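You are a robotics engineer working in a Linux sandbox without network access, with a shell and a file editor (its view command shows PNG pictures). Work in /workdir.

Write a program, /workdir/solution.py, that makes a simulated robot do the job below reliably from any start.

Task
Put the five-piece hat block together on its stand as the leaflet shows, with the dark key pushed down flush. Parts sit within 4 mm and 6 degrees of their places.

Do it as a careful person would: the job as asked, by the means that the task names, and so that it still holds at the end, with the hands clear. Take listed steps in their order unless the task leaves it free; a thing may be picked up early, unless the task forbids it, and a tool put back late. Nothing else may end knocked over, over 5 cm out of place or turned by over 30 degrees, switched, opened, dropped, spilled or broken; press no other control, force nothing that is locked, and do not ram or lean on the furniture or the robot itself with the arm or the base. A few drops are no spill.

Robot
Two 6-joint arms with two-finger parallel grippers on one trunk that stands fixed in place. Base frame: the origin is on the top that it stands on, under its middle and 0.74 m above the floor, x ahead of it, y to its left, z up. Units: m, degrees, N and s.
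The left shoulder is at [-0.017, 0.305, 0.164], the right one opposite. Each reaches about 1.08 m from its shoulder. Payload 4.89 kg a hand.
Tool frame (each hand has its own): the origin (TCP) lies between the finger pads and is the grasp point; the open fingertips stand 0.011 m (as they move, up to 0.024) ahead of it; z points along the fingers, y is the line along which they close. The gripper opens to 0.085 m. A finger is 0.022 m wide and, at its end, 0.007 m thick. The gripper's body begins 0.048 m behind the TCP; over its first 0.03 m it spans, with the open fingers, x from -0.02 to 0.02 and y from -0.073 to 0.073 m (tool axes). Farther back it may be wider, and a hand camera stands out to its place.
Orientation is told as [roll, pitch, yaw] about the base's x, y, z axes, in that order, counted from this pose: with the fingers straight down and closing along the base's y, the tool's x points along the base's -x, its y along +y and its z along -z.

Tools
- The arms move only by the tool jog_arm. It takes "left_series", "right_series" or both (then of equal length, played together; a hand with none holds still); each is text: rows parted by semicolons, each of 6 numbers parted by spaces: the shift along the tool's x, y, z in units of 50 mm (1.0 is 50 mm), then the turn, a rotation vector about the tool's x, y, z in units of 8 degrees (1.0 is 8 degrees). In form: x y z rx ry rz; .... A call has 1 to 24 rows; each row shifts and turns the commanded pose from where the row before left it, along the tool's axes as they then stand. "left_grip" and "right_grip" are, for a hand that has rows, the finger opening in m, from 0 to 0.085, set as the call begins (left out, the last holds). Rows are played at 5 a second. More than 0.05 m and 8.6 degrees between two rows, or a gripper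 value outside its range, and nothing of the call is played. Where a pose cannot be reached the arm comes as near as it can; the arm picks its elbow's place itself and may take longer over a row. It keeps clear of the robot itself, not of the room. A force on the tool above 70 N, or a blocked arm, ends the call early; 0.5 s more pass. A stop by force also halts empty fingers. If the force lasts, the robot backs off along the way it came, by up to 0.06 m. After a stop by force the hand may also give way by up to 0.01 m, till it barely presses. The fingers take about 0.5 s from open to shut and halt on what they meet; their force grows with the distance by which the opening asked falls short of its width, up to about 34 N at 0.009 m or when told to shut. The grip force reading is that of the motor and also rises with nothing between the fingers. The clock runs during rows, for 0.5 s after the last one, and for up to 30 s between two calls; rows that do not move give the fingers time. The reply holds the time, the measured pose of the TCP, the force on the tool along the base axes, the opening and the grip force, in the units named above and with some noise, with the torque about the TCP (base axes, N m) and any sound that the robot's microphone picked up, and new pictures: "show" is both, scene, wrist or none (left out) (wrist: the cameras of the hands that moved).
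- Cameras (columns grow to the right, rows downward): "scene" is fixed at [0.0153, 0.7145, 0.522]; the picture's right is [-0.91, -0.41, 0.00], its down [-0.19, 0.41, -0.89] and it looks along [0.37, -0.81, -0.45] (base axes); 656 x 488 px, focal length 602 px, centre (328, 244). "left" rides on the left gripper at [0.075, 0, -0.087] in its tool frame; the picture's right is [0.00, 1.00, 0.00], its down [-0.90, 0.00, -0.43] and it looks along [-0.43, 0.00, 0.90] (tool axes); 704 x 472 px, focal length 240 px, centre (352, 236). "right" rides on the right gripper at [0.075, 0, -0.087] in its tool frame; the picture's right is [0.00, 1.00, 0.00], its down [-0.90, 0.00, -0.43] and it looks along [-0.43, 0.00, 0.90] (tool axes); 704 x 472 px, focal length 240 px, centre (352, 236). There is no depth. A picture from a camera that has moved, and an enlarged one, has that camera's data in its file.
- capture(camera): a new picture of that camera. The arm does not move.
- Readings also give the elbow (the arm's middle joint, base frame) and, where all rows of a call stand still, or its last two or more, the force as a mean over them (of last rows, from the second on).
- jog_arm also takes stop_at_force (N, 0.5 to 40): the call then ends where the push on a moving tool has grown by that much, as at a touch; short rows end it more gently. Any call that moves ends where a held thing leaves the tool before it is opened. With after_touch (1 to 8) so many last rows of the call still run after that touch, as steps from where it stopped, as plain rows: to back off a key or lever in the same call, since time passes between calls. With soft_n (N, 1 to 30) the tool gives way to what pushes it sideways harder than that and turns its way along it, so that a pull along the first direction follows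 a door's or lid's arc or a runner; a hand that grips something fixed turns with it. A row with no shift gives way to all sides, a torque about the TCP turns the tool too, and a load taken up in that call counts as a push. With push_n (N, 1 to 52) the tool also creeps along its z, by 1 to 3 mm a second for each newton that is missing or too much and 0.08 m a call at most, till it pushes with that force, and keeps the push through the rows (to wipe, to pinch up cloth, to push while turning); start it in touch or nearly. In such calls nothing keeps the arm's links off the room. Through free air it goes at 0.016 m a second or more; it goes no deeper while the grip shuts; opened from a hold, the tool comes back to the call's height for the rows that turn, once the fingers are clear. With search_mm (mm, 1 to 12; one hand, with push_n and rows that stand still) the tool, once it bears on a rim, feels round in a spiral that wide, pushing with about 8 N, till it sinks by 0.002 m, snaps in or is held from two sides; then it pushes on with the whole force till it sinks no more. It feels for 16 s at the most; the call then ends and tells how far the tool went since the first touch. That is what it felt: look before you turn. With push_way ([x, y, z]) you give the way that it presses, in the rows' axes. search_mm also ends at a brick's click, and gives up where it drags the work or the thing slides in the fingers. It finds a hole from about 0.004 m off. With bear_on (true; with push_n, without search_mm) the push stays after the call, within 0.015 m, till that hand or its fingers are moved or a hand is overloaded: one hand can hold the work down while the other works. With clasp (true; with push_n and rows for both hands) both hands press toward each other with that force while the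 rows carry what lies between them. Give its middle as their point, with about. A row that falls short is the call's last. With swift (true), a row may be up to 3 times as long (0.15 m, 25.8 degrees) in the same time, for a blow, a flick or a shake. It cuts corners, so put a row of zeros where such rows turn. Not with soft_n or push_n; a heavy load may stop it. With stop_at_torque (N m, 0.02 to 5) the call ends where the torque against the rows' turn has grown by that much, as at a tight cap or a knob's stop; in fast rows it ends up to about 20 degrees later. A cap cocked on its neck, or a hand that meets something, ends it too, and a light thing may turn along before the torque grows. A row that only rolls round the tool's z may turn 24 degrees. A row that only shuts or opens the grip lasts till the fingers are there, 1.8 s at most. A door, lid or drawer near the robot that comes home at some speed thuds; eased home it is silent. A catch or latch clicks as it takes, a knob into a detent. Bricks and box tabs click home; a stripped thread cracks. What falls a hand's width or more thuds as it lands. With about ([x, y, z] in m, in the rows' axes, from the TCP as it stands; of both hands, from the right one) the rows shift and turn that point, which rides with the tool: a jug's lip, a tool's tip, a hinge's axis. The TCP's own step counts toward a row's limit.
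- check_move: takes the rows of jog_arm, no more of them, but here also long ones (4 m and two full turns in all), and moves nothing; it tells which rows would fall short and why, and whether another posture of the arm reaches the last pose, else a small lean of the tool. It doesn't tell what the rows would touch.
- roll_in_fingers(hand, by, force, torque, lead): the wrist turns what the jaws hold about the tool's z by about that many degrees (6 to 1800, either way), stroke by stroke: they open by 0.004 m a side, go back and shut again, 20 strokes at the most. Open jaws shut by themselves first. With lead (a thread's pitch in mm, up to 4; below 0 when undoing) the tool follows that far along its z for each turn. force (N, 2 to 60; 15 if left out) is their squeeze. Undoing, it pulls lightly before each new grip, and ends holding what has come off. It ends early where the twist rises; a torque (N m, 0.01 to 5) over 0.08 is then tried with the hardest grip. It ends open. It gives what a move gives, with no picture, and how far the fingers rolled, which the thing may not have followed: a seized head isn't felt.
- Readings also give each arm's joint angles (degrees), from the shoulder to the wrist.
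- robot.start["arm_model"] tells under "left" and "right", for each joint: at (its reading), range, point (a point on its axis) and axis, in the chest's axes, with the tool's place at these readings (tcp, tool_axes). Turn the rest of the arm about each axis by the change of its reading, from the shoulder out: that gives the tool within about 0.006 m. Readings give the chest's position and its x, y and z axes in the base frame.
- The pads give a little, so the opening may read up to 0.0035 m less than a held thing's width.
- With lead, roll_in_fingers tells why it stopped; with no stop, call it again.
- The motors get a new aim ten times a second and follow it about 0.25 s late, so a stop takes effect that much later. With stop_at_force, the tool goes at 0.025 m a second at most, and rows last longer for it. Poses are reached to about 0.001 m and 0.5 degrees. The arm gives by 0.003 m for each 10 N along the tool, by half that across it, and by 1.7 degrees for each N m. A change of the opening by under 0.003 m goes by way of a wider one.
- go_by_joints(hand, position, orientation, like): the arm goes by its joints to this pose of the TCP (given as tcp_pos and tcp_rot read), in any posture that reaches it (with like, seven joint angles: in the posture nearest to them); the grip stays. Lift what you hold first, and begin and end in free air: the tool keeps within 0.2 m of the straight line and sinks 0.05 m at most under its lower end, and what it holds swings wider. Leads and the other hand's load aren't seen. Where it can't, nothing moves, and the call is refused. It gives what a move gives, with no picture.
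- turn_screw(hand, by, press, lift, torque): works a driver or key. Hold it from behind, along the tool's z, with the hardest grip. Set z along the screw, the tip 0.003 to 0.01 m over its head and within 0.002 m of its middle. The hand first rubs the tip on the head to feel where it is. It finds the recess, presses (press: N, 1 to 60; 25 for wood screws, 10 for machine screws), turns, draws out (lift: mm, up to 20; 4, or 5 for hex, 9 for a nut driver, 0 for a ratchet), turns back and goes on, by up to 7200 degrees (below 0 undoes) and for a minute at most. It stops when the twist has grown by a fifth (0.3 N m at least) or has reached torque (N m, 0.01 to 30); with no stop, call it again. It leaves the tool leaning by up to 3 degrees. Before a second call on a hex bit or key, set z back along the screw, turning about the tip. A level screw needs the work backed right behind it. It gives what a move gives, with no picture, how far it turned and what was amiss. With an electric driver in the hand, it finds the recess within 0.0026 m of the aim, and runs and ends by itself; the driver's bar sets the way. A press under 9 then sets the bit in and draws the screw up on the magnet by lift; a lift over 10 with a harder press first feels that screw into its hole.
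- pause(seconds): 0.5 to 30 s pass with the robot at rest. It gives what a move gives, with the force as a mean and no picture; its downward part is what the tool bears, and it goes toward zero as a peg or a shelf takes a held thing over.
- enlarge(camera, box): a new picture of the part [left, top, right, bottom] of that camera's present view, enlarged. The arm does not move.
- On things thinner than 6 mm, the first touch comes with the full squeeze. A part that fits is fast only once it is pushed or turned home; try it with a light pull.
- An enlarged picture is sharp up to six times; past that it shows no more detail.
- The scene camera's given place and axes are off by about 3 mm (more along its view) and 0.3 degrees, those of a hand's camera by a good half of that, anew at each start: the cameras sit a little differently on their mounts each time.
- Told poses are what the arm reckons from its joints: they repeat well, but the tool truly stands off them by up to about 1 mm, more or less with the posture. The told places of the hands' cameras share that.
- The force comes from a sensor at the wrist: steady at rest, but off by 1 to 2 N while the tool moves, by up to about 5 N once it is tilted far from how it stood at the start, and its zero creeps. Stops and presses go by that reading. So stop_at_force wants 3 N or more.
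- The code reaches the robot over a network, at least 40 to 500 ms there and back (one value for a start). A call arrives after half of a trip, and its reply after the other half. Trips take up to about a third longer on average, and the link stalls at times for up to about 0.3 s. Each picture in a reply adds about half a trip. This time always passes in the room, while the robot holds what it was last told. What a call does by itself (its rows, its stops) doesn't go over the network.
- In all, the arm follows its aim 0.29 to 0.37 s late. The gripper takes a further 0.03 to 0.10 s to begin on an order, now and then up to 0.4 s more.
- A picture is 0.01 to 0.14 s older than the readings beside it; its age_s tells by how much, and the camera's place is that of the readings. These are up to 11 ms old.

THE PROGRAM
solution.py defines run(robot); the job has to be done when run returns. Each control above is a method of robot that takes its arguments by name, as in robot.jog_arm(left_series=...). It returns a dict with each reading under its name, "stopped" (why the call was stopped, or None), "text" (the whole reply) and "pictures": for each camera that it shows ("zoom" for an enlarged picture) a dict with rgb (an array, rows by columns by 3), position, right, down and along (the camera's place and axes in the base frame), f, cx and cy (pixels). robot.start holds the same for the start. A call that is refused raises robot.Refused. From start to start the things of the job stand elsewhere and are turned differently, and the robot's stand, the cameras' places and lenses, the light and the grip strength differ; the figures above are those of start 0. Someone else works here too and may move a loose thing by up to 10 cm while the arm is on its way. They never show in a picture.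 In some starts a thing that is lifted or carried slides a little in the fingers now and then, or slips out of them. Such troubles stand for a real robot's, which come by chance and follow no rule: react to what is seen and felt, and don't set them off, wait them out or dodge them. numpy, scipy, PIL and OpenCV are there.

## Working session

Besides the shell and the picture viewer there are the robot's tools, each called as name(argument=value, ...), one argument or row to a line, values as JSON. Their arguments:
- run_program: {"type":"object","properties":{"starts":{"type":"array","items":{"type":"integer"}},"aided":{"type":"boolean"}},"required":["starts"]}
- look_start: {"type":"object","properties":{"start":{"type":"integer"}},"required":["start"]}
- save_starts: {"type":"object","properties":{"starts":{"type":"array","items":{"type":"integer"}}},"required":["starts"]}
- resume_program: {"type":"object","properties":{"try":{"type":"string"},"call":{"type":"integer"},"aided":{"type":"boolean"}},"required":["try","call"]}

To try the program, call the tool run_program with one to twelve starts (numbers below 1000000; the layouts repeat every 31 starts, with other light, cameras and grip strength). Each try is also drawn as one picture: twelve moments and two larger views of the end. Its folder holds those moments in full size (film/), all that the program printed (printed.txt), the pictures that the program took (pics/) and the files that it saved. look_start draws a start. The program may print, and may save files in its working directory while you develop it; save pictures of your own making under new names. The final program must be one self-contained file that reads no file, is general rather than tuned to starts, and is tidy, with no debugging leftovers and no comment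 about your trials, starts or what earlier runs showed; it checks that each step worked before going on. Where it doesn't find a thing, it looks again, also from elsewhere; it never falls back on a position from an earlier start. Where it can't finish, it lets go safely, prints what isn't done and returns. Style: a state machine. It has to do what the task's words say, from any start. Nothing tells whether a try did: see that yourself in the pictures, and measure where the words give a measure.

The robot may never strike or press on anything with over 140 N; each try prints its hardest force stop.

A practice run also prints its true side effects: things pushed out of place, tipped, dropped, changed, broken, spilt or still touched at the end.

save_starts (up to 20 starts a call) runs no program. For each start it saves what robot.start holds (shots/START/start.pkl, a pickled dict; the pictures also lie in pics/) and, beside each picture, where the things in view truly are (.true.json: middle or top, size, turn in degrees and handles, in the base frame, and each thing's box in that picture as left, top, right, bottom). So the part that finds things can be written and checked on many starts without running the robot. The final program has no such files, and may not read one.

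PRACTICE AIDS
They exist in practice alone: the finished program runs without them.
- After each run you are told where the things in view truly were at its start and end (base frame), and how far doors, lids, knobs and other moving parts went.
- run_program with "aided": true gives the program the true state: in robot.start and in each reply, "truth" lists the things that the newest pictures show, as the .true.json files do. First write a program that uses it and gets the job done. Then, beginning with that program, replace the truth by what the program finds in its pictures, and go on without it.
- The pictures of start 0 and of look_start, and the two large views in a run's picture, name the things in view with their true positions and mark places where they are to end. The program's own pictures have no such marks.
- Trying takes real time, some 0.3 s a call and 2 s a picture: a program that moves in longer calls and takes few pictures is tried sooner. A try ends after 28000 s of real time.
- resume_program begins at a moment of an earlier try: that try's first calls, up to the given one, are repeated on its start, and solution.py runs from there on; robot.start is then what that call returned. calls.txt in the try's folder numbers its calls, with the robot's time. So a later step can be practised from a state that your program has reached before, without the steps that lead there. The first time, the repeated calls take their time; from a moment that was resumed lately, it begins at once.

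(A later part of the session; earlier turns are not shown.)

```bash
cd /workdir && cat src/c_arm.py src/d_view.py src/e_find.py
```

```text
# ---------------------------------------------------------------------------------------------
# The arms: kinematics, and their bodies as balls (rows of x, y, z, radius)
# ---------------------------------------------------------------------------------------------

UPPER_ARM, FOREARM, WRIST_SIDE, WRIST_LINK, TOOL_LENGTH = 0.425, 0.392, 0.134, 0.100, 0.2424
SHOULDER = np.array([0.06, -0.42, 0.164])       # of the right arm; the left is its mirror image
JOINT_LOW = np.array([-165, -90, 12, -60, 22, -170])
JOINT_HIGH = np.array([165, 107, 160, 265, 158, 170])
WIDE_OPEN = 0.085
HAND_PICTURE = np.array([704, 472])
CAMERA = pose_of((0.075, 0, -0.087), np.array([(0, 1, 0), (-0.9026, 0, -0.4305), (-0.4305, 0, 0.9026)]).T)


def ball_row(start, end, radius, count):
    return np.c_[np.linspace(start, end, count), np.full(count, radius)]


MAST = np.vstack([ball_row((0, 0, 0.02), (0, 0, 0.06), 0.047, 2),
                  ball_row((-0.1, -0.014, 0.102), (0.06, -0.014, 0.102), 0.017, 11),
                  ball_row((-0.1, 0.014, 0.102), (0.06, 0.014, 0.102), 0.017, 11),
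                  ball_row((0, 0, 0.11), (-0.18, 0, 0.8), 0.022, 27), [(-0.14, 0, 0.93, 0.11)]])


def fingertip(width):
    """How far the fingertips stand ahead of the TCP at this opening."""
    return np.sqrt(0.057 ** 2 - (width / 2 - 0.006) ** 2) - 0.0326


def hand_balls(width):
    """The gripper in the tool frame. The last two balls are its camera."""
    y, z, rows = width / 2 / MM, fingertip(width) / MM, []
    rows.append(ball_row((-7, y + 3.5, z - 4), (7, y + 3.5, z - 4), 4, 3))
    for x in (-1, 1):
        rows.append(ball_row((4.5 * x, y + 6.8, z - 12), (4.5 * x, y + 6.8, z - 39), 6.8, 4))
        rows.append(ball_row((6 * x, y + 9, z - 47), (6 * x, y + 25, z - 51), 8.5, 2))
        rows.append(ball_row((5 * x, y + 27, z - 60), (5 * x, 57 + y / 5, -66 - 0.55 * y), 8.5, 4))
        rows.append(ball_row((11 * x, y + 2, z - 56), (11 * x, 13, -82), 8, 4))
        rows.append(np.array([(5 * x, 10, -62, 14), (0, 24, -82, 21), (16 * x, 16, -110, 17)]))
    half = np.vstack(rows)
    rest = [(0, 0, -128, 40), (0, 0, -155, 42), (-41, 0, -94, 18), (-41, 0, -112, 18), (55, 0, -113, 10), (81, 0, -99, 25)]
    return np.vstack([half, half * (1, -1, 1, 1), rest]) * MM


class Kinematics:
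    """One arm, elbow up. Joint angles come as rows of six."""

    def __init__(self, hand):
        self.mirror = np.array([1.0, -1.0 if hand == "left" else 1.0, 1.0])
        self.flip = np.outer(np.r_[self.mirror, 1], np.r_[self.mirror, 1])

    @staticmethod
    def links(joints):
        q = np.radians(np.atleast_2d(joints)).T[..., None]
        out = np.cos(q[0]) * (1, 0, 0) + np.sin(q[0]) * (0, 1, 0)
        side = np.cross(UP, out)
        elbow = SHOULDER + UPPER_ARM * (np.sin(q[1]) * out + np.cos(q[1]) * UP)
        wrist = elbow + FOREARM * (np.sin(q[1] + q[2]) * out + np.cos(q[1] + q[2]) * UP)
        dip = q[1] + q[2] - q[3]
        link = np.cos(dip) * out - np.sin(dip) * UP
        z = np.cos(q[4]) * side - np.sin(q[4]) * (np.sin(dip) * out + np.cos(dip) * UP)
        x = -np.cos(q[5]) * link - np.sin(q[5]) * np.cross(z, link)
        return out, side, elbow, wrist, link, x, z

    def tool(self, joints):
        _, side, _, wrist, link, x, z = self.links(joints)
        poses = np.tile(np.eye(4), (len(z), 1, 1))
        poses[:, :3] = np.stack([x, np.cross(z, x), z, wrist + WRIST_SIDE * side + WRIST_LINK * link + TOOL_LENGTH * z], 2)
        return poses * self.flip

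    def joints(self, poses):
        """Joint angles for tool poses; NaN where the arm cannot get there."""
        poses = np.reshape(poses, (-1, 4, 4)) * self.flip
        x, z = poses[:, :3, 0], poses[:, :3, 2]
        centre = poses[:, :3, 3] - TOOL_LENGTH * z - SHOULDER
        with np.errstate(invalid="ignore"):
            q0 = np.arctan2(centre[:, 1], centre[:, 0]) - np.arcsin(WRIST_SIDE / np.hypot(centre[:, 0], centre[:, 1]))
            out = np.stack([np.cos(q0), np.sin(q0), 0 * q0], 1)
            dip = np.arctan2(-dot(z, out), -z[:, 2])
            link = np.cos(dip)[:, None] * out - np.sin(dip)[:, None] * UP
            far, high = dot(centre - WRIST_LINK * link, out), centre[:, 2] - WRIST_LINK * link[:, 2]
            q2 = np.arccos((far ** 2 + high ** 2 - UPPER_ARM ** 2 - FOREARM ** 2) / (2 * UPPER_ARM * FOREARM))
            q1 = np.arctan2(far, high) - np.arctan2(FOREARM * np.sin(q2), UPPER_ARM + FOREARM * np.cos(q2))
            q4 = np.arccos(dot(z, np.cross(UP, out)))
            q5 = np.arctan2(-dot(np.cross(z, link), x), -dot(link, x))
        return np.degrees(np.stack([q0, q1, q2, q1 + q2 - dip, q4, q5], 1))

    def body(self, joints):
        """Balls of the arm for each row of joints: (base and shoulder, upper arm, forearm and wrist)."""
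        out, side, elbow, wrist, link, _, z = self.links(joints)
        shoulder = SHOULDER + 0 * side
        centre = wrist + WRIST_SIDE * side + WRIST_LINK * link

        def row(start, end, radius, count):
            places = np.linspace(start, end, count, axis=1) * self.mirror
            return np.concatenate([places, np.full((*places.shape[:2], 1), radius)], 2)

        cap = [shoulder + 0.188 * side + 0.041 * (np.sin(a) * out - np.cos(a) * UP) for a in (-0.6, 0, 0.6)]
        root = [row(shoulder - 0.15 * UP, shoulder - 0.15 * UP, 0.077, 1), row(shoulder - 0.09 * UP, shoulder + 0.02 * UP, 0.063, 4),
                row(shoulder + 0.04 * side, shoulder + 0.16 * side, 0.061, 7), *(row(p, p, 0.02, 1) for p in cap)]
        upper = [row(shoulder + 0.138 * side + 0.15 * (elbow - shoulder), elbow + 0.138 * side, 0.056, 9),
                 row(elbow, elbow + 0.16 * side, 0.062, 4)]
        outer = [row(0.85 * elbow + 0.15 * wrist, wrist, 0.046, 9), row(wrist - 0.02 * side, wrist + WRIST_SIDE * side, 0.046, 5),
                 row(centre - 0.13 * link, centre, 0.046, 4), row(centre - 0.03 * z, centre + 0.065 * z, 0.045, 4)]
        return tuple(np.concatenate(rows, 1) for rows in (root, upper, outer))


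def carried_balls(poses, balls):
    """Balls given in the tool frame, at each of the tool's poses."""
    poses = np.reshape(poses, (-1, 4, 4))
    places = balls[:, :3] @ poses[:, :3, :3].transpose(0, 2, 1) + poses[:, None, :3, 3]
    return np.concatenate([places, np.broadcast_to(balls[:, 3:], (*places.shape[:2], 1))], 2)


def ball_gap(some, others, within=0.05):
    """The least distance between two sets of balls, or `within` if none is nearer."""
    for _ in range(2):
        low, high = (others[:, :3] - others[:, 3:]).min(0) - within, (others[:, :3] + others[:, 3:]).max(0) + within
        near = some[((some[:, :3] + some[:, 3:] > low) & (some[:, :3] - some[:, 3:] < high)).all(1)]
        if not len(near):
            return within
        some, others = others, near
    return min(within, (cdist(some[:, :3], others[:, :3]) - some[:, 3:] - others[:, 3]).min())



# ---------------------------------------------------------------------------------------------
# Pictures
# ---------------------------------------------------------------------------------------------

class View:
    """One picture, with its camera's pose and the robot's own depth in it."""

    def __init__(self, picture, robot_balls):
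        axes = np.array([picture["right"], picture["down"], picture["along"]]).T
        self.pose = pose_of(picture["position"], Rotation.from_matrix(axes).as_matrix())
        self.focal, self.middle = picture["f"], np.array([picture["cx"], picture["cy"]]) - 0.5
        self.rgb = np.ascontiguousarray(picture["rgb"])
        self.size = np.array(self.rgb.shape[1::-1])

        # Brass stands out by its yellowness. Edges are kept as doubled angles, so that both senses are one.
        smooth = cv2.GaussianBlur(self.rgb.astype(np.float32), (0, 0), 0.7 + self.focal / 3000)
        self.yellow = (smooth[..., 1] - smooth[..., 2]) / (smooth[..., 1] + 20)
        layers = np.dstack([np.sqrt(smooth + 4), 8 * self.yellow])
        across, down = cv2.Sobel(layers, -1, 1, 0, scale=1 / 8), cv2.Sobel(layers, -1, 0, 1, scale=1 / 8)
        self.edges = np.dstack([(across ** 2 - down ** 2).mean(2), (2 * across * down).mean(2)])
        self.edges /= max(0.15, 2.2 * np.median(np.linalg.norm(self.edges, axis=2)) ** 0.5) ** 2

        pixels = np.stack(np.meshgrid(*(np.arange(0, n, 4) + 1.5 for n in self.size)), -1)
        rays = unit(np.dstack([(pixels - self.middle) / self.focal, np.ones(pixels.shape[:2])])).astype(np.float32)
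        self.robot_depth = np.full(pixels.shape[:2], np.inf, np.float32)
        for centre, radius in zip(apply(inverse(self.pose), robot_balls[:, :3]), robot_balls[:, 3] + 1.5 * MM):
            if centre[2] > 0 and centre @ centre > radius ** 2:
                covered = rays @ centre.astype(np.float32) > np.sqrt(centre @ centre - radius ** 2)
                self.robot_depth[covered] = np.minimum(self.robot_depth[covered], np.linalg.norm(centre) - radius)

    @property
    def eye(self):
        return self.pose[:3, 3]

    def project(self, points):
        local = apply(inverse(self.pose), points)
        return self.middle + self.focal * local[..., :2] / local[..., 2:].clip(1e-3)

    def shows(self, points):
        """Which of the points are in the picture and not behind the robot."""
        pixels = self.project(points)
        cells = pixels.clip(0, self.size - 1).astype(int) // 4
        inside = ((pixels > 3) & (pixels < self.size - 4)).all(-1)
        return inside & (self.robot_depth[cells[..., 1], cells[..., 0]] > np.linalg.norm(points - self.eye, axis=-1))

    def ridges(self):
        """The edge field thinned to lines and saturated."""
        power = np.linalg.norm(self.edges, axis=2)
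        angle = np.arctan2(self.edges[..., 1], self.edges[..., 0]) / 2
        u, v = np.meshgrid(*(np.arange(n, dtype=np.float32) for n in self.size))
        sides = [sample(power, u + k * np.cos(angle), v + k * np.sin(angle)) for k in (1, -1)]
        return self.edges * ((power >= np.maximum(*sides)) * power / (power ** 2 + 2))[..., None]


def sample(image, u, v):
    return cv2.remap(image, u.astype(np.float32, copy=False), v.astype(np.float32, copy=False), cv2.INTER_LINEAR)


# ---------------------------------------------------------------------------------------------
# Finding and measuring things
# ---------------------------------------------------------------------------------------------

# How far a thing may be from where it is thought to be: mm along x, y, z and degrees about them.
FREE, FLAT = (20, 20, 10, 10, 10, 20), (20, 20, 0.1, 0.03, 0.03, 20)
KNOWN, IN_FINGERS = (4, 4, 1, 0.5, 0.5, 3), (5, 0.6, 5, 1.5, 6, 0.8)


def visible_edges(part, view, others):
    """Indices of the part's edge points that nothing hides in the view."""
    seen = part.shape.edges_seen_from(apply(inverse(part.pose), view.eye))
    seen = seen[view.shows(apply(part.pose, part.shape.points[seen]))]
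    for other in others:
        if other is not part and other.pose is not None and len(seen):
            seen = seen[~other.hides(apply(part.pose, part.shape.points[seen]), view.eye)]
    return seen


def match_edges(part, seen, view, camera, reach):
    """For edge points of the part, the best picture edge across each within about the reach.

    Returns the points, the direction in space in which each is measured, how far the picture edge
    lies that way, the size of a pixel there and a weight from 0 to 1.
    """
    points = apply(part.pose, part.shape.points[seen])
    local = apply(inverse(camera), points)
    tangents = part.shape.tangents[seen] @ (camera[:3, :3].T @ part.pose[:3, :3]).T
    plane = np.cross(local, tangents)
    facing = np.linalg.norm(plane, axis=1) / np.linalg.norm(local, axis=1)
    normals = unit(plane[:, :2])
    pixel = local[:, 2] / view.focal * np.linalg.norm(plane[:, :2], axis=1) / (np.linalg.norm(plane, axis=1) + 1e-12) + 1e-9
    spread = np.hypot(reach / pixel, 0.5).clip(0, 20)[:, None]
    steps = np.arange(-1, 1.001, 1 / np.ceil(4 * np.median(spread) + 3)) * (2 * np.median(spread) + 1.5)
    u, v = (view.middle + view.focal * local[:, :2] / local[:, 2:]).T[..., None] + normals.T[..., None] * steps
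    field = sample(view.edges, u, v)
    power = field[..., 0] * (normals[:, :1] ** 2 - normals[:, 1:] ** 2) + field[..., 1] * 2 * normals[:, :1] * normals[:, 1:]
    aligned = (power / (np.linalg.norm(field, axis=2) + 1e-6)).clip(0)[:, 1:-1]
    before, here, after = power[:, :-2], power[:, 1:-1], power[:, 2:]
    offsets = steps[1:-1] + (steps[1] - steps[0]) * ((after - before) / (2 * (2 * here - before - after) + 1e-6)).clip(-0.5, 0.5)
    weights = ((here >= before) & (here > after)) * aligned ** 2 * here.clip(0) / (here.clip(0) + 1) * np.exp(-0.5 * (offsets / spread) ** 2)
    best = np.arange(len(seen)), weights.argmax(1)
    directions = unit(plane) @ camera[:3, :3].T * np.sign(dot(plane[:, :2], normals))[:, None]
    return points, directions, offsets[best] * pixel, pixel, weights[best], facing


def fit(freedom, views, others=(), reaches=(8, 6, 4, 3, 2, 1.5, 1, 0.7, 0.5)):
    """Move parts till their edges lie on those of the pictures; the cameras may give a little too.

    freedom maps each part to how far it may be off: (x, y, z in mm, turns about x, y, z), along
    the base's axes or along those given after it. Returns for each part the share of its edges
    in view that the pictures confirm, and how many metres of edge are in view.
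    """
    parts, starts = list(freedom), [part.pose for part in freedom]
    scale = np.array([MM] * 3 + [np.radians(1)] * 3)
    priors = []
    for spread, *axes in freedom.values():
        frame = np.kron(np.eye(2), axes[0][:3, :3] if axes else np.eye(3))
        priors.append(frame @ np.diag((scale * spread) ** -2.0) @ frame.T)
    priors += [np.diag((scale * (1.5, 1.5, 1.5, 0.2, 0.2, 0.2)) ** -2.0)] * len(views)
    cameras, seen = [view.pose for view in views], {}
    for step, reach in enumerate(reaches):
        matrix = block_diag(*priors)
        pull = matrix @ np.concatenate([twist_between(part.pose, start, part.shape.centre) for part, start in zip(parts, starts)]
                                       + [twist_between(camera, view.pose) for camera, view in zip(cameras, views)])
        found = np.zeros((len(parts), 2))
        for (i, part), (k, view) in itertools.product(enumerate(parts), enumerate(views)):
            if step % 3 == 0:
                seen[i, k] = visible_edges(part, view, {*parts, *others})
            if len(seen[i, k]) < 4:
                continue
            points, directions, offsets, pixel, weights, facing = match_edges(part, seen[i, k], view, cameras[k], reach * MM)
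            lengths = part.shape.spacing * part.shape.showing[seen[i, k]] * facing * np.minimum(1, 1.5 * MM / pixel)
            found[i] += lengths @ weights, lengths.sum()
            weights = weights * lengths / 0.008 / ((0.4 * pixel) ** 2 + (0.3 * MM) ** 2 + (0.3 * reach * MM) ** 2)
            rows = np.c_[directions, np.cross(points - part.centre, directions), -directions, np.cross(directions, points - view.eye)]
            slots = np.r_[6 * i + np.arange(6), 6 * (len(parts) + k) + np.arange(6)]
            matrix[np.ix_(slots, slots)] += rows.T @ (rows * weights[:, None])
            pull[slots] += rows.T @ (weights * offsets)
        twists = np.linalg.solve(matrix, pull).reshape(-1, 6)
        for part, twist in zip(parts, twists):
            part.pose = nudged(part.pose, twist, part.centre)
        cameras = [nudged(camera, twist, camera[:3, 3]) for camera, twist in zip(cameras, twists[len(parts):])]
    return {part: (shown / (length + 0.02), length) for part, (shown, length) in zip(parts, found)}


def colour_of(part, views, others):
    """The redness and the yellowness of what the pictures show where the part should be."""
    inner = apply(part.pose, part.shape.centre + 0.5 * (part.shape.skin - part.shape.centre))
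    colours = [np.full((1, 3), 128)]
    for view in views:
        points = inner[view.shows(inner)]
        for other in others:
            points = points[~other.hides(points, view.eye)]
        pixels = view.project(points).round().astype(int)
        colours.append(view.rgb[pixels[:, 1], pixels[:, 0]])
    red, green, blue = np.vstack(colours).T
    return np.median((red - green) / (red - blue + 1).clip(1)), np.median((green - blue) / (green + 20))


class Search:
    """Looks for a shape anywhere in a region, in every way that it can stand or lie."""

    def __init__(self, views, known):
        self.views, self.known, self.random = views, known, np.random.default_rng(0)
        self.ridges, self.masks, self.maps = [], [], {}
        for view in views:
            mask = cv2.resize(np.uint8(np.isinf(view.robot_depth)), view.size, interpolation=cv2.INTER_NEAREST)
            ridges = view.ridges()
            for part in known:
                corners = apply(inverse(view.pose) @ part.pose, part.shape.corners)
                if part.shape.height > 0.04 and corners[:, 2].min() > 0.01:
                    outline = cv2.convexHull(np.int32(view.project(apply(part.pose, part.shape.corners)).clip(-5000, 5000)))
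                    cv2.fillConvexPoly(mask, outline, 0)
                    cv2.polylines(mask, [outline], True, 0, 2)
                seen = visible_edges(part, view, ())
                ends = part.shape.points[seen, None] + part.shape.tangents[seen, None] * part.shape.spacing * np.array([[-0.6], [0.6]])
                claimed = cv2.polylines(np.zeros_like(mask), np.int32(view.project(apply(part.pose, ends)).round()), False, 1, 4)
                ridges[claimed > 0] *= 0.2
            self.ridges.append(ridges * mask[..., None])
            self.masks.append(mask.astype(np.float32))

    def blurred(self, k, tolerance):
        if (k, tolerance) not in self.maps:
            view = self.views[k]
            sigma = max(0.8, tolerance * view.focal / (1.1 * view.eye[2]))
            field = cv2.GaussianBlur(self.ridges[k], (0, 0), sigma) * sigma * 2.5
            field /= np.linalg.norm(field, axis=2, keepdims=True).clip(0.8)
            self.maps[k, tolerance] = np.dstack([field * self.masks[k][..., None], self.masks[k]]).astype(np.float32)
        return self.maps[k, tolerance]

    def support(self, shape, turns, places, tolerance, count):
        """For each pose, the share of the shape's edges that have picture edges near them."""
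        some = np.searchsorted(np.cumsum(shape.showing), (np.arange(count) + self.random.random(count)) / count * shape.showing.sum())
        points, tangents, first, second = (np.float32(a[some]) for a in (shape.points, shape.tangents, shape.first, shape.second))
        found, shown = np.zeros((2, len(places)))
        for k, view in enumerate(self.views):
            within = np.flatnonzero(view.shows(places + turns @ shape.centre) | (shape.radius > 0.1))
            for batch in np.array_split(within, len(within) // 500 + 1) if len(within) else ():
                eyes = np.float32(np.einsum("nij,ni->nj", turns[batch], view.eye - places[batch]))
                front, back = eyes @ first.T > dot(first, points), eyes @ second.T > dot(second, points)
                seen = (shape.convex[some] & (front != back)) | (shape.sharp[some] & front & back)
                axes = np.float32(view.pose[:3, :3].T @ turns[batch]).transpose(1, 0, 2)
                x, y, z = axes @ points.T + np.float32(apply(inverse(view.pose), places[batch])).T[..., None]
                dx, dy, dz = axes @ tangents.T
                z = 1 / z.clip(0.02)
                x, y = x * z, y * z
                dx, dy = dx - x * dz, dy - y * dz
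                middle = np.float32(view.middle)
                field = sample(self.blurred(k, tolerance), x * float(view.focal) + middle[0], y * float(view.focal) + middle[1])
                along = (field[..., 0] * (dy * dy - dx * dx) - 2 * field[..., 1] * dx * dy) / (dx * dx + dy * dy + 1e-9)
                worth = np.minimum(1, (view.focal * z[:, 0] / 600) ** 2) / seen.sum(1).clip(4)
                found[batch] += (along * seen).sum(1) * worth
                shown[batch] += (field[..., 2] * seen).sum(1) * worth
        return found / (shown + 1)

    def brass(self, shape, turns, places, tolerance, count):
        """For each pose of the peg, how much its axis shows the colour of brass."""
        points = places[:, None] + turns[:, None, :, 2] * np.linspace(0.1, 0.9, 5)[:, None] * shape.height
        found, shown = np.zeros((2, len(places)))
        for view, mask in zip(self.views, self.masks):
            brass = cv2.GaussianBlur((view.yellow * 4 - 1.4).clip(0, 1) * mask, (0, 0), 0.4 * tolerance * view.focal / view.eye[2])
            for batch in np.array_split(np.arange(len(places)), len(places) // 20000 + 1):
                pixels = view.project(points[batch])
                found[batch] += sample(brass, pixels[..., 0], pixels[..., 1]).mean(1)
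                shown[batch] += sample(mask, pixels[..., 0], pixels[..., 1]).mean(1)
        return found / (shown + 1)

    def candidates(self, shape, low, high, wanted):
        grid = float(np.clip(shape.radius / 3.5, 0.008, 0.018))
        spots = np.mgrid[low[0]:high[0]:grid, low[1]:high[1]:grid].reshape(2, -1).T
        turns, places = [], []
        for rest in shape.rests:
            corners = apply(rest, shape.corners - shape.centre)
            twinned = any(abs((rest @ twin @ rest.T)[0, 0] + 1) < 0.01 and (rest @ twin @ rest.T)[2, 2] > 0.99 for twin in shape.twins)
            for heading in np.arange(0, 180 if twinned else 360, 360 if shape is PEG and rest[2, 2] > 0.9 else 20):
                axes = (turn("z", heading) @ rest)[:3, :3]
                turns.append(np.broadcast_to(axes, (len(spots), 3, 3)))
                places.append(np.c_[spots, np.full(len(spots), BOARD / 2 - corners[:, 2].min())] - axes @ shape.centre)
        turns, places = np.concatenate(turns), np.concatenate(places)
        for tolerance, count, keep, brood in ((0.008, 40, 3000, 4), (0.008, 100, 1500, 6), (0.005, 100, 800, 8), (0.005, 120, 400, 10),
                                              (0.003, 140, 300, 10), (0.003, 140, 300, 0)):
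            score = (self.brass if shape is PEG else self.support)(shape, turns, places, tolerance, count)
            centres = places + turns @ shape.centre
            order = np.argsort(-score)[:20 * keep]
            cells = np.round(centres[order, :2] / 0.03) @ (1, 1000)
            sort = np.argsort(cells, kind="stable")
            rank = np.empty(len(order))
            rank[sort] = np.arange(len(order)) - np.searchsorted(cells[sort], cells[sort])
            order = order[rank < keep / 25][:keep]
            turns, centres = turns[order], centres[order]
            if brood:
                wobble = self.random.normal(size=(brood, len(order), 6)) * (np.arange(brood) > 0)[:, None, None]
                wobble = wobble.reshape(-1, 6) * tolerance * np.r_[0.6, 0.6, 0.3, np.array([0.3, 0.3, 0.7]) / shape.radius]
                turns = Rotation.from_rotvec(wobble[:, 3:]).as_matrix() @ np.tile(turns, (brood, 1, 1))
                centres = np.tile(centres, (brood, 1)) + wobble[:, :3]
            places = centres - turns @ shape.centre
        best = []
        for axes, place in zip(turns, places):
            part = Part(shape, pose_of(place, axes))
            if len(best) < wanted and not any(part.like(other, 0.015, 25) for other in best):
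                best.append(part)
        return best

    def best(self, shape, low, high):
        """The pose at which the shape is seen most surely, or None."""
        found, most = None, 0.33
        for part in self.candidates(shape, low, high, 8):
            if shape in FLAT_ON_TABLE:
                part.pose = pose_of(part.pose[:3, 3] * (1, 1, 0)) @ turn("z", heading_of(part.pose))
            share, length = fit({part: (FLAT if shape in FLAT_ON_TABLE else FREE,)}, self.views, self.known)[part]
            merit = share * length / (length + 6 * shape.radius)
            if merit > most and self.plausible(part):
                found, most = part.pose, merit
        return found

    def plausible(self, part):
        """Whether it has the right colour, rests on something and is not inside another thing."""
        skin = apply(part.pose, part.shape.skin)
        nearest = min((other.distance(skin) for other in self.known), default=1)
        red, yellow = colour_of(part, self.views, self.known)
        coloured = {PEG: yellow > 0.42, KEY: red - yellow > 0.2, SHORT: red - yellow < 0.22, LONG: red - yellow < 0.22}
        return coloured.get(part.shape, True) and nearest > -0.009 and -0.008 < part.lowest and min(nearest, part.lowest) < 0.012
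```

```bash
cd /workdir && cat src/f_cell.py src/g_plan.py
```

```text
# ---------------------------------------------------------------------------------------------
# Moving
# ---------------------------------------------------------------------------------------------

class Setback(Exception):
    """A step did not work. The state machine goes on from what it then sees."""


class Arm:
    """One arm's latest readings, what it holds, and its calls to the robot."""

    def __init__(self, robot, hand):
        self.robot, self.hand, self.model = robot, hand, Kinematics(hand)
        self.focal = robot.start["pictures"][hand]["f"]
        self.load = None        # the part in the fingers
        self.grasp = None       # its pose in the tool frame
        self.read(robot.start)

    def read(self, reply):
        self.pose = pose_of(reply[f"{self.hand}_tcp_pos"]) @ turn("xyz", *reply[f"{self.hand}_tcp_rot"]) @ FINGERS_DOWN
        self.joints = np.delete(np.array(reply[f"{self.hand}_joint angles"], float), 2)
        self.width = float(np.clip(reply[f"{self.hand}_width"], 0, WIDE_OPEN))
        self.force = np.array(reply[f"{self.hand}_contact_force"], float)
        if self.load:
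            self.load.pose = self.pose @ self.grasp

    def balls(self):
        return np.vstack([*(part[0] for part in self.model.body(self.joints)), carried_balls(self.pose, hand_balls(self.width))[0]])

    def rows_to(self, poses):
        steps = [inverse(a) @ b for a, b in zip([self.pose, *poses], poses)]
        rows = [np.r_[step[:3, 3] / 0.05, Rotation.from_matrix(step[:3, :3]).as_rotvec(degrees=True) / 8] for step in steps]
        return "; ".join(" ".join(f"{value:.5f}" for value in row) for row in rows)

    def play(self, poses, grip=None, **options):
        """Go through the poses, one a row. Returns why the robot stopped early, if it did."""
        if grip is not None:
            options[f"{self.hand}_grip"] = float(np.clip(grip, 0, WIDE_OPEN))
        for first in range(0, len(poses), 24):
            reply = self.robot.jog_arm(**{f"{self.hand}_series": self.rows_to(poses[first:first + 24])}, **options)
            self.read(reply)
            if reply["stopped"]:
                return reply["stopped"]
            distance, angle = gap(self.pose, poses[first:first + 24][-1])
            if "push_n" not in options and (distance > 0.012 or angle > 3):
                return "the arm fell short"
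        return None

    def line(self, goal, step=0.02, **options):
        distance, angle = gap(self.pose, goal)
        return self.play(straight(self.pose, goal, int(max(distance / step, angle / 4)) + 1), **options)

    def rest(self, rows=2, **options):
        return self.play([self.pose] * rows, **options)

    def settle(self, goal):
        """Take out the last fraction of a millimetre."""
        for _ in range(3):
            distance, angle = gap(self.pose, goal)
            if distance < 0.25 * MM and angle < 0.15:
                return
            if self.line(goal, step=0.005):
                raise Setback(f"the {self.hand} arm could not get to its pose")

    def travel(self, route):
        """Follow a list of joint waypoints, easing in and out of each leg."""
        pace = 0.6 if self.load else 1.0
        for start, end in zip(route, route[1:]):
            poses = self.model.tool(np.linspace(start, end, 25))
            distance, angle = np.max([gap(a, b) for a, b in zip(poses, poses[1:])], 0) * 24
            rows = int(max(distance / 0.038, angle / 6, np.abs(end - start).max() / 8) / pace) + 3
            speed = np.minimum(np.minimum(np.arange(1, rows + 1), np.arange(rows, 0, -1)), 3)
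            stopped = self.play(list(self.model.tool(start + np.outer(np.cumsum(speed) / speed.sum(), end - start))))
            if stopped:
                raise Setback(f"the {self.hand} arm was stopped on its way: {stopped}")


class Cell:
    """Both arms and the things on the table: plans motions that keep clear, and takes pictures."""

    def __init__(self, robot):
        self.robot = robot
        self.arms = [Arm(robot, hand) for hand in HANDS]
        self.things = []
        self.ceiling = 0.28     # the height below which unknown things may stand
        self.random = np.random.default_rng(0)

    def other(self, arm):
        return self.arms[self.arms[0] is arm]

    def is_free(self, arm, joints, slack=0.015, width=None, holding=None, touching=()):
        """Whether the arm keeps clear of everything at these rows of joint angles.

        slack: the distance kept by hand and load; holding: (part, grasp) in place of the present
        load, with no grasp if the load may touch things; touching: parts that the hand may touch.
        """
        joints = np.atleast_2d(joints)
        if not ((joints > JOINT_LOW) & (joints < JOINT_HIGH)).all():
            return False
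        part, grasp = holding or (arm.load, arm.grasp)
        tools = arm.model.tool(joints)
        root, upper, outer = arm.model.body(joints)
        balls = hand_balls(arm.width if width is None else width)
        if grasp is not None:
            balls = np.vstack([balls, np.c_[apply(grasp, part.shape.skin), np.zeros(len(part.shape.skin))]])
        front = carried_balls(tools, balls)
        links, ends = np.concatenate([root, upper, outer], 1).reshape(-1, 4), front.reshape(-1, 4)
        if (ends[:, 2] - ends[:, 3]).min() < self.ceiling + slack or (outer[..., 2] - outer[..., 3]).min() < self.ceiling + 0.015:
            return False
        for thing in self.things:
            if thing is part or thing.pose is None:
                continue
            if thing not in touching and thing.distance(ends[:, :3], ends[:, 3], slack) < slack:
                return False
            if thing.distance(links[:, :3], links[:, 3], 0.005) < min(0.005, self.shoulder_gap(arm, thing)):
                return False
        if ball_gap(links, MAST) < 0.02 or ball_gap(ends, MAST) < np.clip(slack, 0.006, 0.015):
            return False
        if ball_gap(np.vstack([links, ends]), self.other(arm).balls()) < 0.03:
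            return False
        return all(ball_gap(np.vstack([front[k], outer[k, -8:]]), np.vstack([root[k], upper[k]])) > 0.015
                   and ball_gap(front[k], outer[k, :9]) > 0.01 for k in range(0, len(joints), 2))

    @staticmethod
    def shoulder_gap(arm, thing):
        """How near the shoulder is to a thing now; it may always stay that near."""
        root = arm.model.body(arm.joints)[0][0]
        return thing.distance(root[:, :3], root[:, 3], 0.01) - 0.3 * MM

    def line_is_free(self, arm, start, end, **how):
        distance, angle = gap(start, end)
        joints = arm.model.joints([start, *straight(start, end, int(max(distance / 0.01, angle / 3)) + 1)])
        return np.abs(np.diff(joints, axis=0)).max() < 15 and self.is_free(arm, joints, **how)

    def leg_is_free(self, arm, start, end, **how):
        if not np.isfinite([start, end]).all():
            return False
        steps = int(max(gap(*arm.model.tool([start, end]))[0] / 0.012, np.abs(end - start).max() / 3)) + 2
        rows = np.linspace(start, end, steps)
        return self.is_free(arm, rows[::-5], **how) and self.is_free(arm, rows, **how)

    def backed_off(self, arm, pose, way, distances, **how):
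        """The nearest of some poses along a line at which the arm is in free air, or None."""
        for distance in distances:
            if self.is_free(arm, arm.model.joints(pose_of(way * distance) @ pose), **how):
                return pose_of(way * distance) @ pose
        return None

    def route(self, arm, goal, start=None, **how):
        """Joint waypoints that lead to the goal without touching anything, or None."""
        start = arm.joints if start is None else start
        ends = arm.model.tool([start, goal])
        if not self.is_free(arm, goal, **how):
            return None
        lowest = 0 if arm.load or "holding" in how else 0.2
        ways = [[start, goal]] if ends[:, 2, 3].min() >= lowest else []
        for height in max(lowest, ends[:, 2, 3].max()) + np.array([0, 0.03, 0.06, 0.1, 0.16, 0.25]):
            raised = arm.model.joints([shift(z=height - end[2, 3]) @ end for end in ends])
            ways.append([start, *raised, goal])
        for _ in range(25):
            via = start + (goal - start) * self.random.random()
            via[1:] += self.random.normal((-5, -20, -20, 0, 0), (15, 20, 25, 15, 20))
            ways.append([start, via, goal])
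        for way in ways:
            way = [start] + [b for a, b in zip(way, way[1:]) if not np.abs(b - a).max() < 0.05]
            if all(self.leg_is_free(arm, a, b, **how) for a, b in zip(way, way[1:])):
                return way
        return None

    def go(self, arm, pose):
        """Travel to a pose in free air, with less room to spare only where it has to be."""
        for slack in (0.015, 0.008, 0.003):
            route = self.route(arm, arm.model.joints(pose)[0], slack=slack)
            if route:
                return arm.travel(route)
        raise Setback(f"the {arm.hand} arm has no free way")

    def park(self, arm):
        """Fold the arm up, as far to its own side as its shoulder can turn."""
        for base in (-30, -20, -10, 0, 10, 20, arm.joints[0]):
            goal = np.array([base, -20, 88, 68, 90, 0])
            if np.abs(arm.joints - goal).max() < 3:
                return
            route = self.route(arm, goal, slack=0.008)
            if route:
                return arm.travel(route)

    def robot_balls(self, without_camera_of=None):
        return np.vstack([MAST, *(arm.balls()[:-2 if arm is without_camera_of else None] for arm in self.arms)])

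    def picture(self, arm, around=None):
        """A view from the arm's camera: the whole picture, or an enlargement round some points."""
        balls = self.robot_balls(arm)
        if around is None:
            return View(self.robot.capture(camera=arm.hand)["pictures"][arm.hand], balls)
        local = apply(inverse(arm.pose @ CAMERA), around)
        pixels = (HAND_PICTURE / 2 + arm.focal * local[:, :2] / local[:, 2:].clip(0.02)).clip(0, HAND_PICTURE)
        half = np.array([4 / 3, 1]) * max(45, (np.ptp(pixels, axis=0) / 2 * (3 / 4, 1)).max() + 8)
        half = np.minimum(half, HAND_PICTURE / 2)
        middle = ((pixels.min(0) + pixels.max(0)) / 2).clip(half, HAND_PICTURE - half)
        box = [int(value) for value in (*(middle - half), *(middle + half))]
        return View(self.robot.enlarge(camera=arm.hand, box=box)["pictures"]["zoom"], balls)

    def viewpoint(self, arm, spots, distance, earlier, keep_base=False):
        """A route to where the arm's camera sees the spots well and from a new side, and its merit."""
        count = 6000 if keep_base else 1200
        dip, bearing, roll = np.radians(self.random.uniform((35, 0, 0), (90, 360, 360), (count, 3))).T
        forward = -np.stack([np.cos(dip) * np.cos(bearing), np.cos(dip) * np.sin(bearing), np.sin(dip)], 1)
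        right = unit(np.cross(forward, np.stack([np.cos(roll), np.sin(roll), 0 * roll], 1)))
        cameras = np.tile(np.eye(4), (count, 1, 1))
        eyes = spots[self.random.integers(len(spots), size=count)] - forward * distance * self.random.uniform(0.9, 1.4, (count, 1))
        cameras[:, :3] = np.stack([right, np.cross(forward, right), forward, eyes], 2)
        joints = arm.model.joints(cameras @ turn("x", -16) @ inverse(CAMERA))
        joints = joints[((joints > JOINT_LOW) & (joints < JOINT_HIGH)).all(1)]
        if keep_base:
            joints = joints[np.abs(joints[:, 0] - arm.joints[0]) < 8]
            joints[:, 0] = arm.joints[0]
        tools = arm.model.tool(joints)
        joints = joints[tools[:, 2, 2] < -0.55]
        cameras = arm.model.tool(joints) @ CAMERA

        offsets = spots - cameras[:, None, :3, 3]
        local, rays = offsets @ cameras[:, :3, :3], unit(offsets)
        depth = local[..., 2]
        merit = ((np.abs(local[..., 0]) < 1.2 * depth) & (local[..., 1] > -0.85 * depth) & (local[..., 1] < 0.08 * depth)) * 1.0
        merit *= np.minimum(1, distance / np.linalg.norm(offsets, axis=2)) ** 2 * (-rays[..., 2] / 0.8).clip(0, 1)
        for view in earlier:
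            apart = np.degrees(np.arccos(dot(rays, unit(spots - view.eye)).clip(-1, 1)))
            worth = view.shows(spots) * np.minimum(1, distance / np.linalg.norm(spots - view.eye, axis=1)) ** 2
            merit *= 1 - worth * (1 - 0.65 * np.minimum(1, apart / 45))
        effort = 1 + np.abs(joints - arm.joints) @ (2, 1, 1, 1, 1, 0.7) / 900
        ranked = []
        for k in np.argsort(-merit.sum(1) / effort)[:250]:
            if len(ranked) < 25 and self.is_free(arm, joints[k], slack=0.03):
                eye = cameras[k, :3, 3]
                balls = np.vstack([MAST, self.other(arm).balls(), *(part[0] for part in arm.model.body(joints[k])[:2])])
                along = (rays[k] @ (balls[:, :3] - eye).T).clip(0, np.linalg.norm(offsets[k], axis=1)[:, None])
                hidden = (np.linalg.norm(eye + along[..., None] * rays[k][:, None] - balls[:, :3], axis=2) < balls[:, 3]).any(1)
                for thing in self.things:
                    if thing.pose is not None and thing.distance(spots) > 0:
                        hidden |= thing.hides(spots, eye)
                ranked.append((-merit[k, ~hidden].sum() / effort[k], k))
        for worth, k in sorted(ranked):
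            route = self.route(arm, joints[k]) if worth < 0 else None
            if route:
                return route, -worth
        return None, 0


# ---------------------------------------------------------------------------------------------
# Choosing how to take a part and put it down
# ---------------------------------------------------------------------------------------------

# Where the fingers may pinch: (point in mm, heading of the tool, thickness in mm, cost).
PINCHES = {
    PEG: [((0, 0, z), heading, 16, cost) for z, cost in ((42, 0), (38, 1)) for heading in range(0, 360, 30)],
    COLLAR: [((101 * np.cos(a), 87 * np.sin(a), 18), np.degrees(np.arctan2(101 * np.sin(a), 87 * np.cos(a))) + side, 12,
              0.5 * abs(np.cos(a))) for a in np.radians(range(0, 360, 30)) for side in (90, -90)],
    SHORT: [(point, heading + side, thickness, cost) for side in (0, 180) for point, heading, thickness, cost in (
        ((58, 0, 80), 0, 43, 0), ((59, 0, 62), 0, 43, 0.5), ((61.5, 0, 78), 90, 59, 3), ((62.5, 0, 58), 90, 61, 3))],
    LONG: [((0, 50, 77), side, 56, 0) for side in (0, 180)],
    KEY: [((0, 0, z), heading + side, thickness, cost + extra) for side in (0, 180) for z, cost in ((84, 0), (58, 0.5))
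          for heading, thickness, extra in ((90, 63, 0), (0, 54, 3))],
}
LEANS = {PEG: range(-60, 61, 10), COLLAR: (0,), SHORT: range(-75, 76, 15), LONG: range(-30, 31, 15), KEY: range(-75, 76, 15)}

# The way into a seat, as offsets (mm) in the seat's frame: it begins in free air, the part is
# aimed at the second point, and it is lowered by touch from the last.
ENTRIES = {
    PEG: [(0, 0, 65), (0, 0, 38), (0, 0, 33)],
    COLLAR: [(0, 0, 50), (0, 0, 16), (0, 0, 9)],
    SHORT: [(-5, 0, 50), (-5, 0, 26), (-4, 0, 3), (0.3, 0, 3)],
    LONG: [(0, 25, 50), (0, 8, 26), (0, 0.4, 21)],
    KEY: [(0, 0, 140), (0, 0, 118), (0, 0, 113)],
}
SET_DOWN = [(0, 0, 50), (0, 0, 14), (0, 0, 5)]


@dataclass(eq=False)
class Transfer:
    """How one arm takes a part to a seat on the stand, or with no seat to a free spot."""
    arm: Arm
    part: Part
    twin: np.ndarray
    grasp: np.ndarray           # the part's pose in the tool frame
    thickness: float
    goal: np.ndarray
    seat: np.ndarray
    cost: float
    opening: float = None
    hover: np.ndarray = None

    @property
    def pick(self):
        return self.part.pose @ self.twin @ inverse(self.grasp)

    def entry(self, grasp):
        """The tool's poses on the way in."""
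        offsets = SET_DOWN if self.seat is None else ENTRIES[self.part.shape]
        return [self.goal @ pose_of(np.array(offset) * MM) @ inverse(grasp) for offset in offsets]


def transfers(arm, part, goals):
    """All ways to take the part to one of the goals (pose, seat), the easiest first."""
    shape, options = part.shape, []
    for twin, (point, heading, thickness, cost), lean, beyond in itertools.product(
            shape.twins, PINCHES[shape], LEANS[shape], (8, 3, 0)):
        if beyond < 8 and not (shape is PEG and lean):
            continue
        tool = pose_of(np.array(point) * MM) @ turn("z", heading) @ FINGERS_DOWN @ turn("y", lean)
        grasp = inverse(tool @ shift(z=beyond * MM - fingertip(thickness * MM)))
        pick = part.pose @ twin @ inverse(grasp)
        if pick[2, 2] > -0.25 or abs(pick[2, 1]) > 0.35:
            continue
        for goal, seat in goals:
            if seat is None or shape is PEG or (abs(lean) <= 30 and point[2] > shape.height / MM - 35):
                steep = max(abs(lean), np.degrees(np.arccos(-pick[2, 2].clip(-1, 1))))
                effort = cost + steep / 10 + (8 - beyond) / 3 + 8 * abs(pick[2, 1]) * (shape is PEG)
                options.append(Transfer(arm, part, twin, grasp, thickness * MM, goal, seat, effort))
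    if not options:
        return []
    picks = arm.model.joints([option.pick for option in options])
    places = arm.model.joints([option.goal @ inverse(option.grasp) for option in options])
    margin = np.min([picks - JOINT_LOW, JOINT_HIGH - picks, places - JOINT_LOW, JOINT_HIGH - places], (0, 2))
    for option, pick, place, spare in zip(options, picks, places, margin):
        option.cost += np.abs(pick - place).max() / 100 + np.abs(pick - arm.joints).max() / 400 + max(0, 15 - spare) / 8
    return sorted((option for option, spare in zip(options, margin) if spare > 3), key=lambda option: option.cost)


def can_take(cell, option, slack):
    """Whether the hand gets to the part and round it; if so, sets the opening and where to hover."""
    arm, part, pick = option.arm, option.part, option.pick
    joints = arm.model.joints(pick)
    near = min(slack, max(part.lowest, 0.0) / 2 + 0.002) if part.shape is PEG else slack
    if not cell.is_free(arm, joints, slack=near, width=option.thickness, touching=[part]):
        return False
    for spare in (0.026, 0.014):
        option.opening = min(WIDE_OPEN, option.thickness + spare)
        hand = carried_balls(pick, hand_balls(option.opening))[0]
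        option.hover = cell.backed_off(arm, pick, -pick[:3, 2], (0.07, 0.1, 0.14, 0.18), width=option.opening)
        if (option.hover is not None and part.distance(hand[:, :3], hand[:, 3]) > 0.003
                and cell.line_is_free(arm, option.hover, pick, slack=near, width=option.opening, touching=[part])):
            return True
    return False


def can_put(cell, option, grasp):
    """Whether the hand gets the part into its goal and can let go there."""
    arm, part, entry = option.arm, option.part, option.entry(grasp)
    last = option.goal @ inverse(grasp)
    if option.seat is not None and part.shape in (PEG, KEY):
        last = shift(z=0.012 if part.shape is PEG else 0.04) @ last
    how = {"slack": 0.002, "width": option.thickness + 0.012, "holding": (part, None)}
    return (cell.is_free(arm, arm.model.joints(entry[0]), slack=0.01, width=option.thickness, holding=(part, grasp))
            and cell.line_is_free(arm, entry[0], entry[1], **how) and cell.line_is_free(arm, entry[1], last, **how)
            and cell.line_is_free(arm, last, last @ shift(z=-0.07), **how))


def plan_transfer(cell, arm, part, goals):
    """The easiest transfer that is free from end to end, or None."""
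    options = transfers(arm, part, goals)
    for slack in (0.008, 0.003):
        taken, routes = {}, 0
        for option in options:
            key = (id(option.twin), id(option.grasp))
            if key not in taken:
                taken[key] = option if can_take(cell, option, slack) else None
            if taken[key] is None or not can_put(cell, option, option.grasp):
                continue
            option.opening, option.hover = taken[key].opening, taken[key].hover
            loaded = {"width": option.thickness, "holding": (part, option.grasp), "slack": slack}
            lifted = cell.backed_off(arm, option.pick, UP, (0.045, 0.08, 0.13, 0.17), **loaded)
            if lifted is None or not cell.line_is_free(arm, option.pick, lifted, slack=0, width=option.thickness, holding=(part, None)):
                continue
            hover, lifted, gate = arm.model.joints([option.hover, lifted, option.entry(option.grasp)[0]])
            if cell.route(arm, hover, width=option.opening, slack=slack) and cell.route(arm, gate, start=lifted, **loaded):
                return option
            routes += 1
            if routes == 12:
                break
    return None


def free_spots(cell, part, count=6):
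    """Poses at which the part could stand upright on a level place, with room all round."""
    others = [thing for thing in cell.things if thing is not part and thing.pose is not None]
    boards = [thing for thing in others if thing.shape in (PIECE_BOARD, COLLAR_BOARD)]
    foot = part.shape.corners[part.shape.corners[:, 2] < 0.003]
    spots = []
    for x, y, heading in cell.random.uniform((0.2, -0.45, 0), (0.55, 0.45, 360), (500, 3)):
        pose = shift(x, y) @ turn("z", heading) @ pose_of(-part.shape.centre * (1, 1, 0))
        outside = [(np.abs(apply(inverse(board.pose) @ pose, foot)[:, :2]) - board.shape.corners[:, :2].max(0)).max(1) for board in boards]
        if any(edge.max() > -0.012 and edge.min() < 0.012 for edge in outside):
            continue
        pose = shift(z=BOARD * any(edge.max() < 0 for edge in outside)) @ pose
        skin = apply(pose, part.shape.skin)
        room = min(thing.distance(skin + (thing in boards) * 0.009 * UP, within=0.07) * (20 if thing in boards else 1) for thing in others)
        if room > 0.02:
            spots.append((np.linalg.norm(apply(pose, part.shape.centre) - part.centre) - 5 * room, pose))
    return [(pose, None) for _, pose in sorted(spots, key=lambda spot: spot[0])[:count]]
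```

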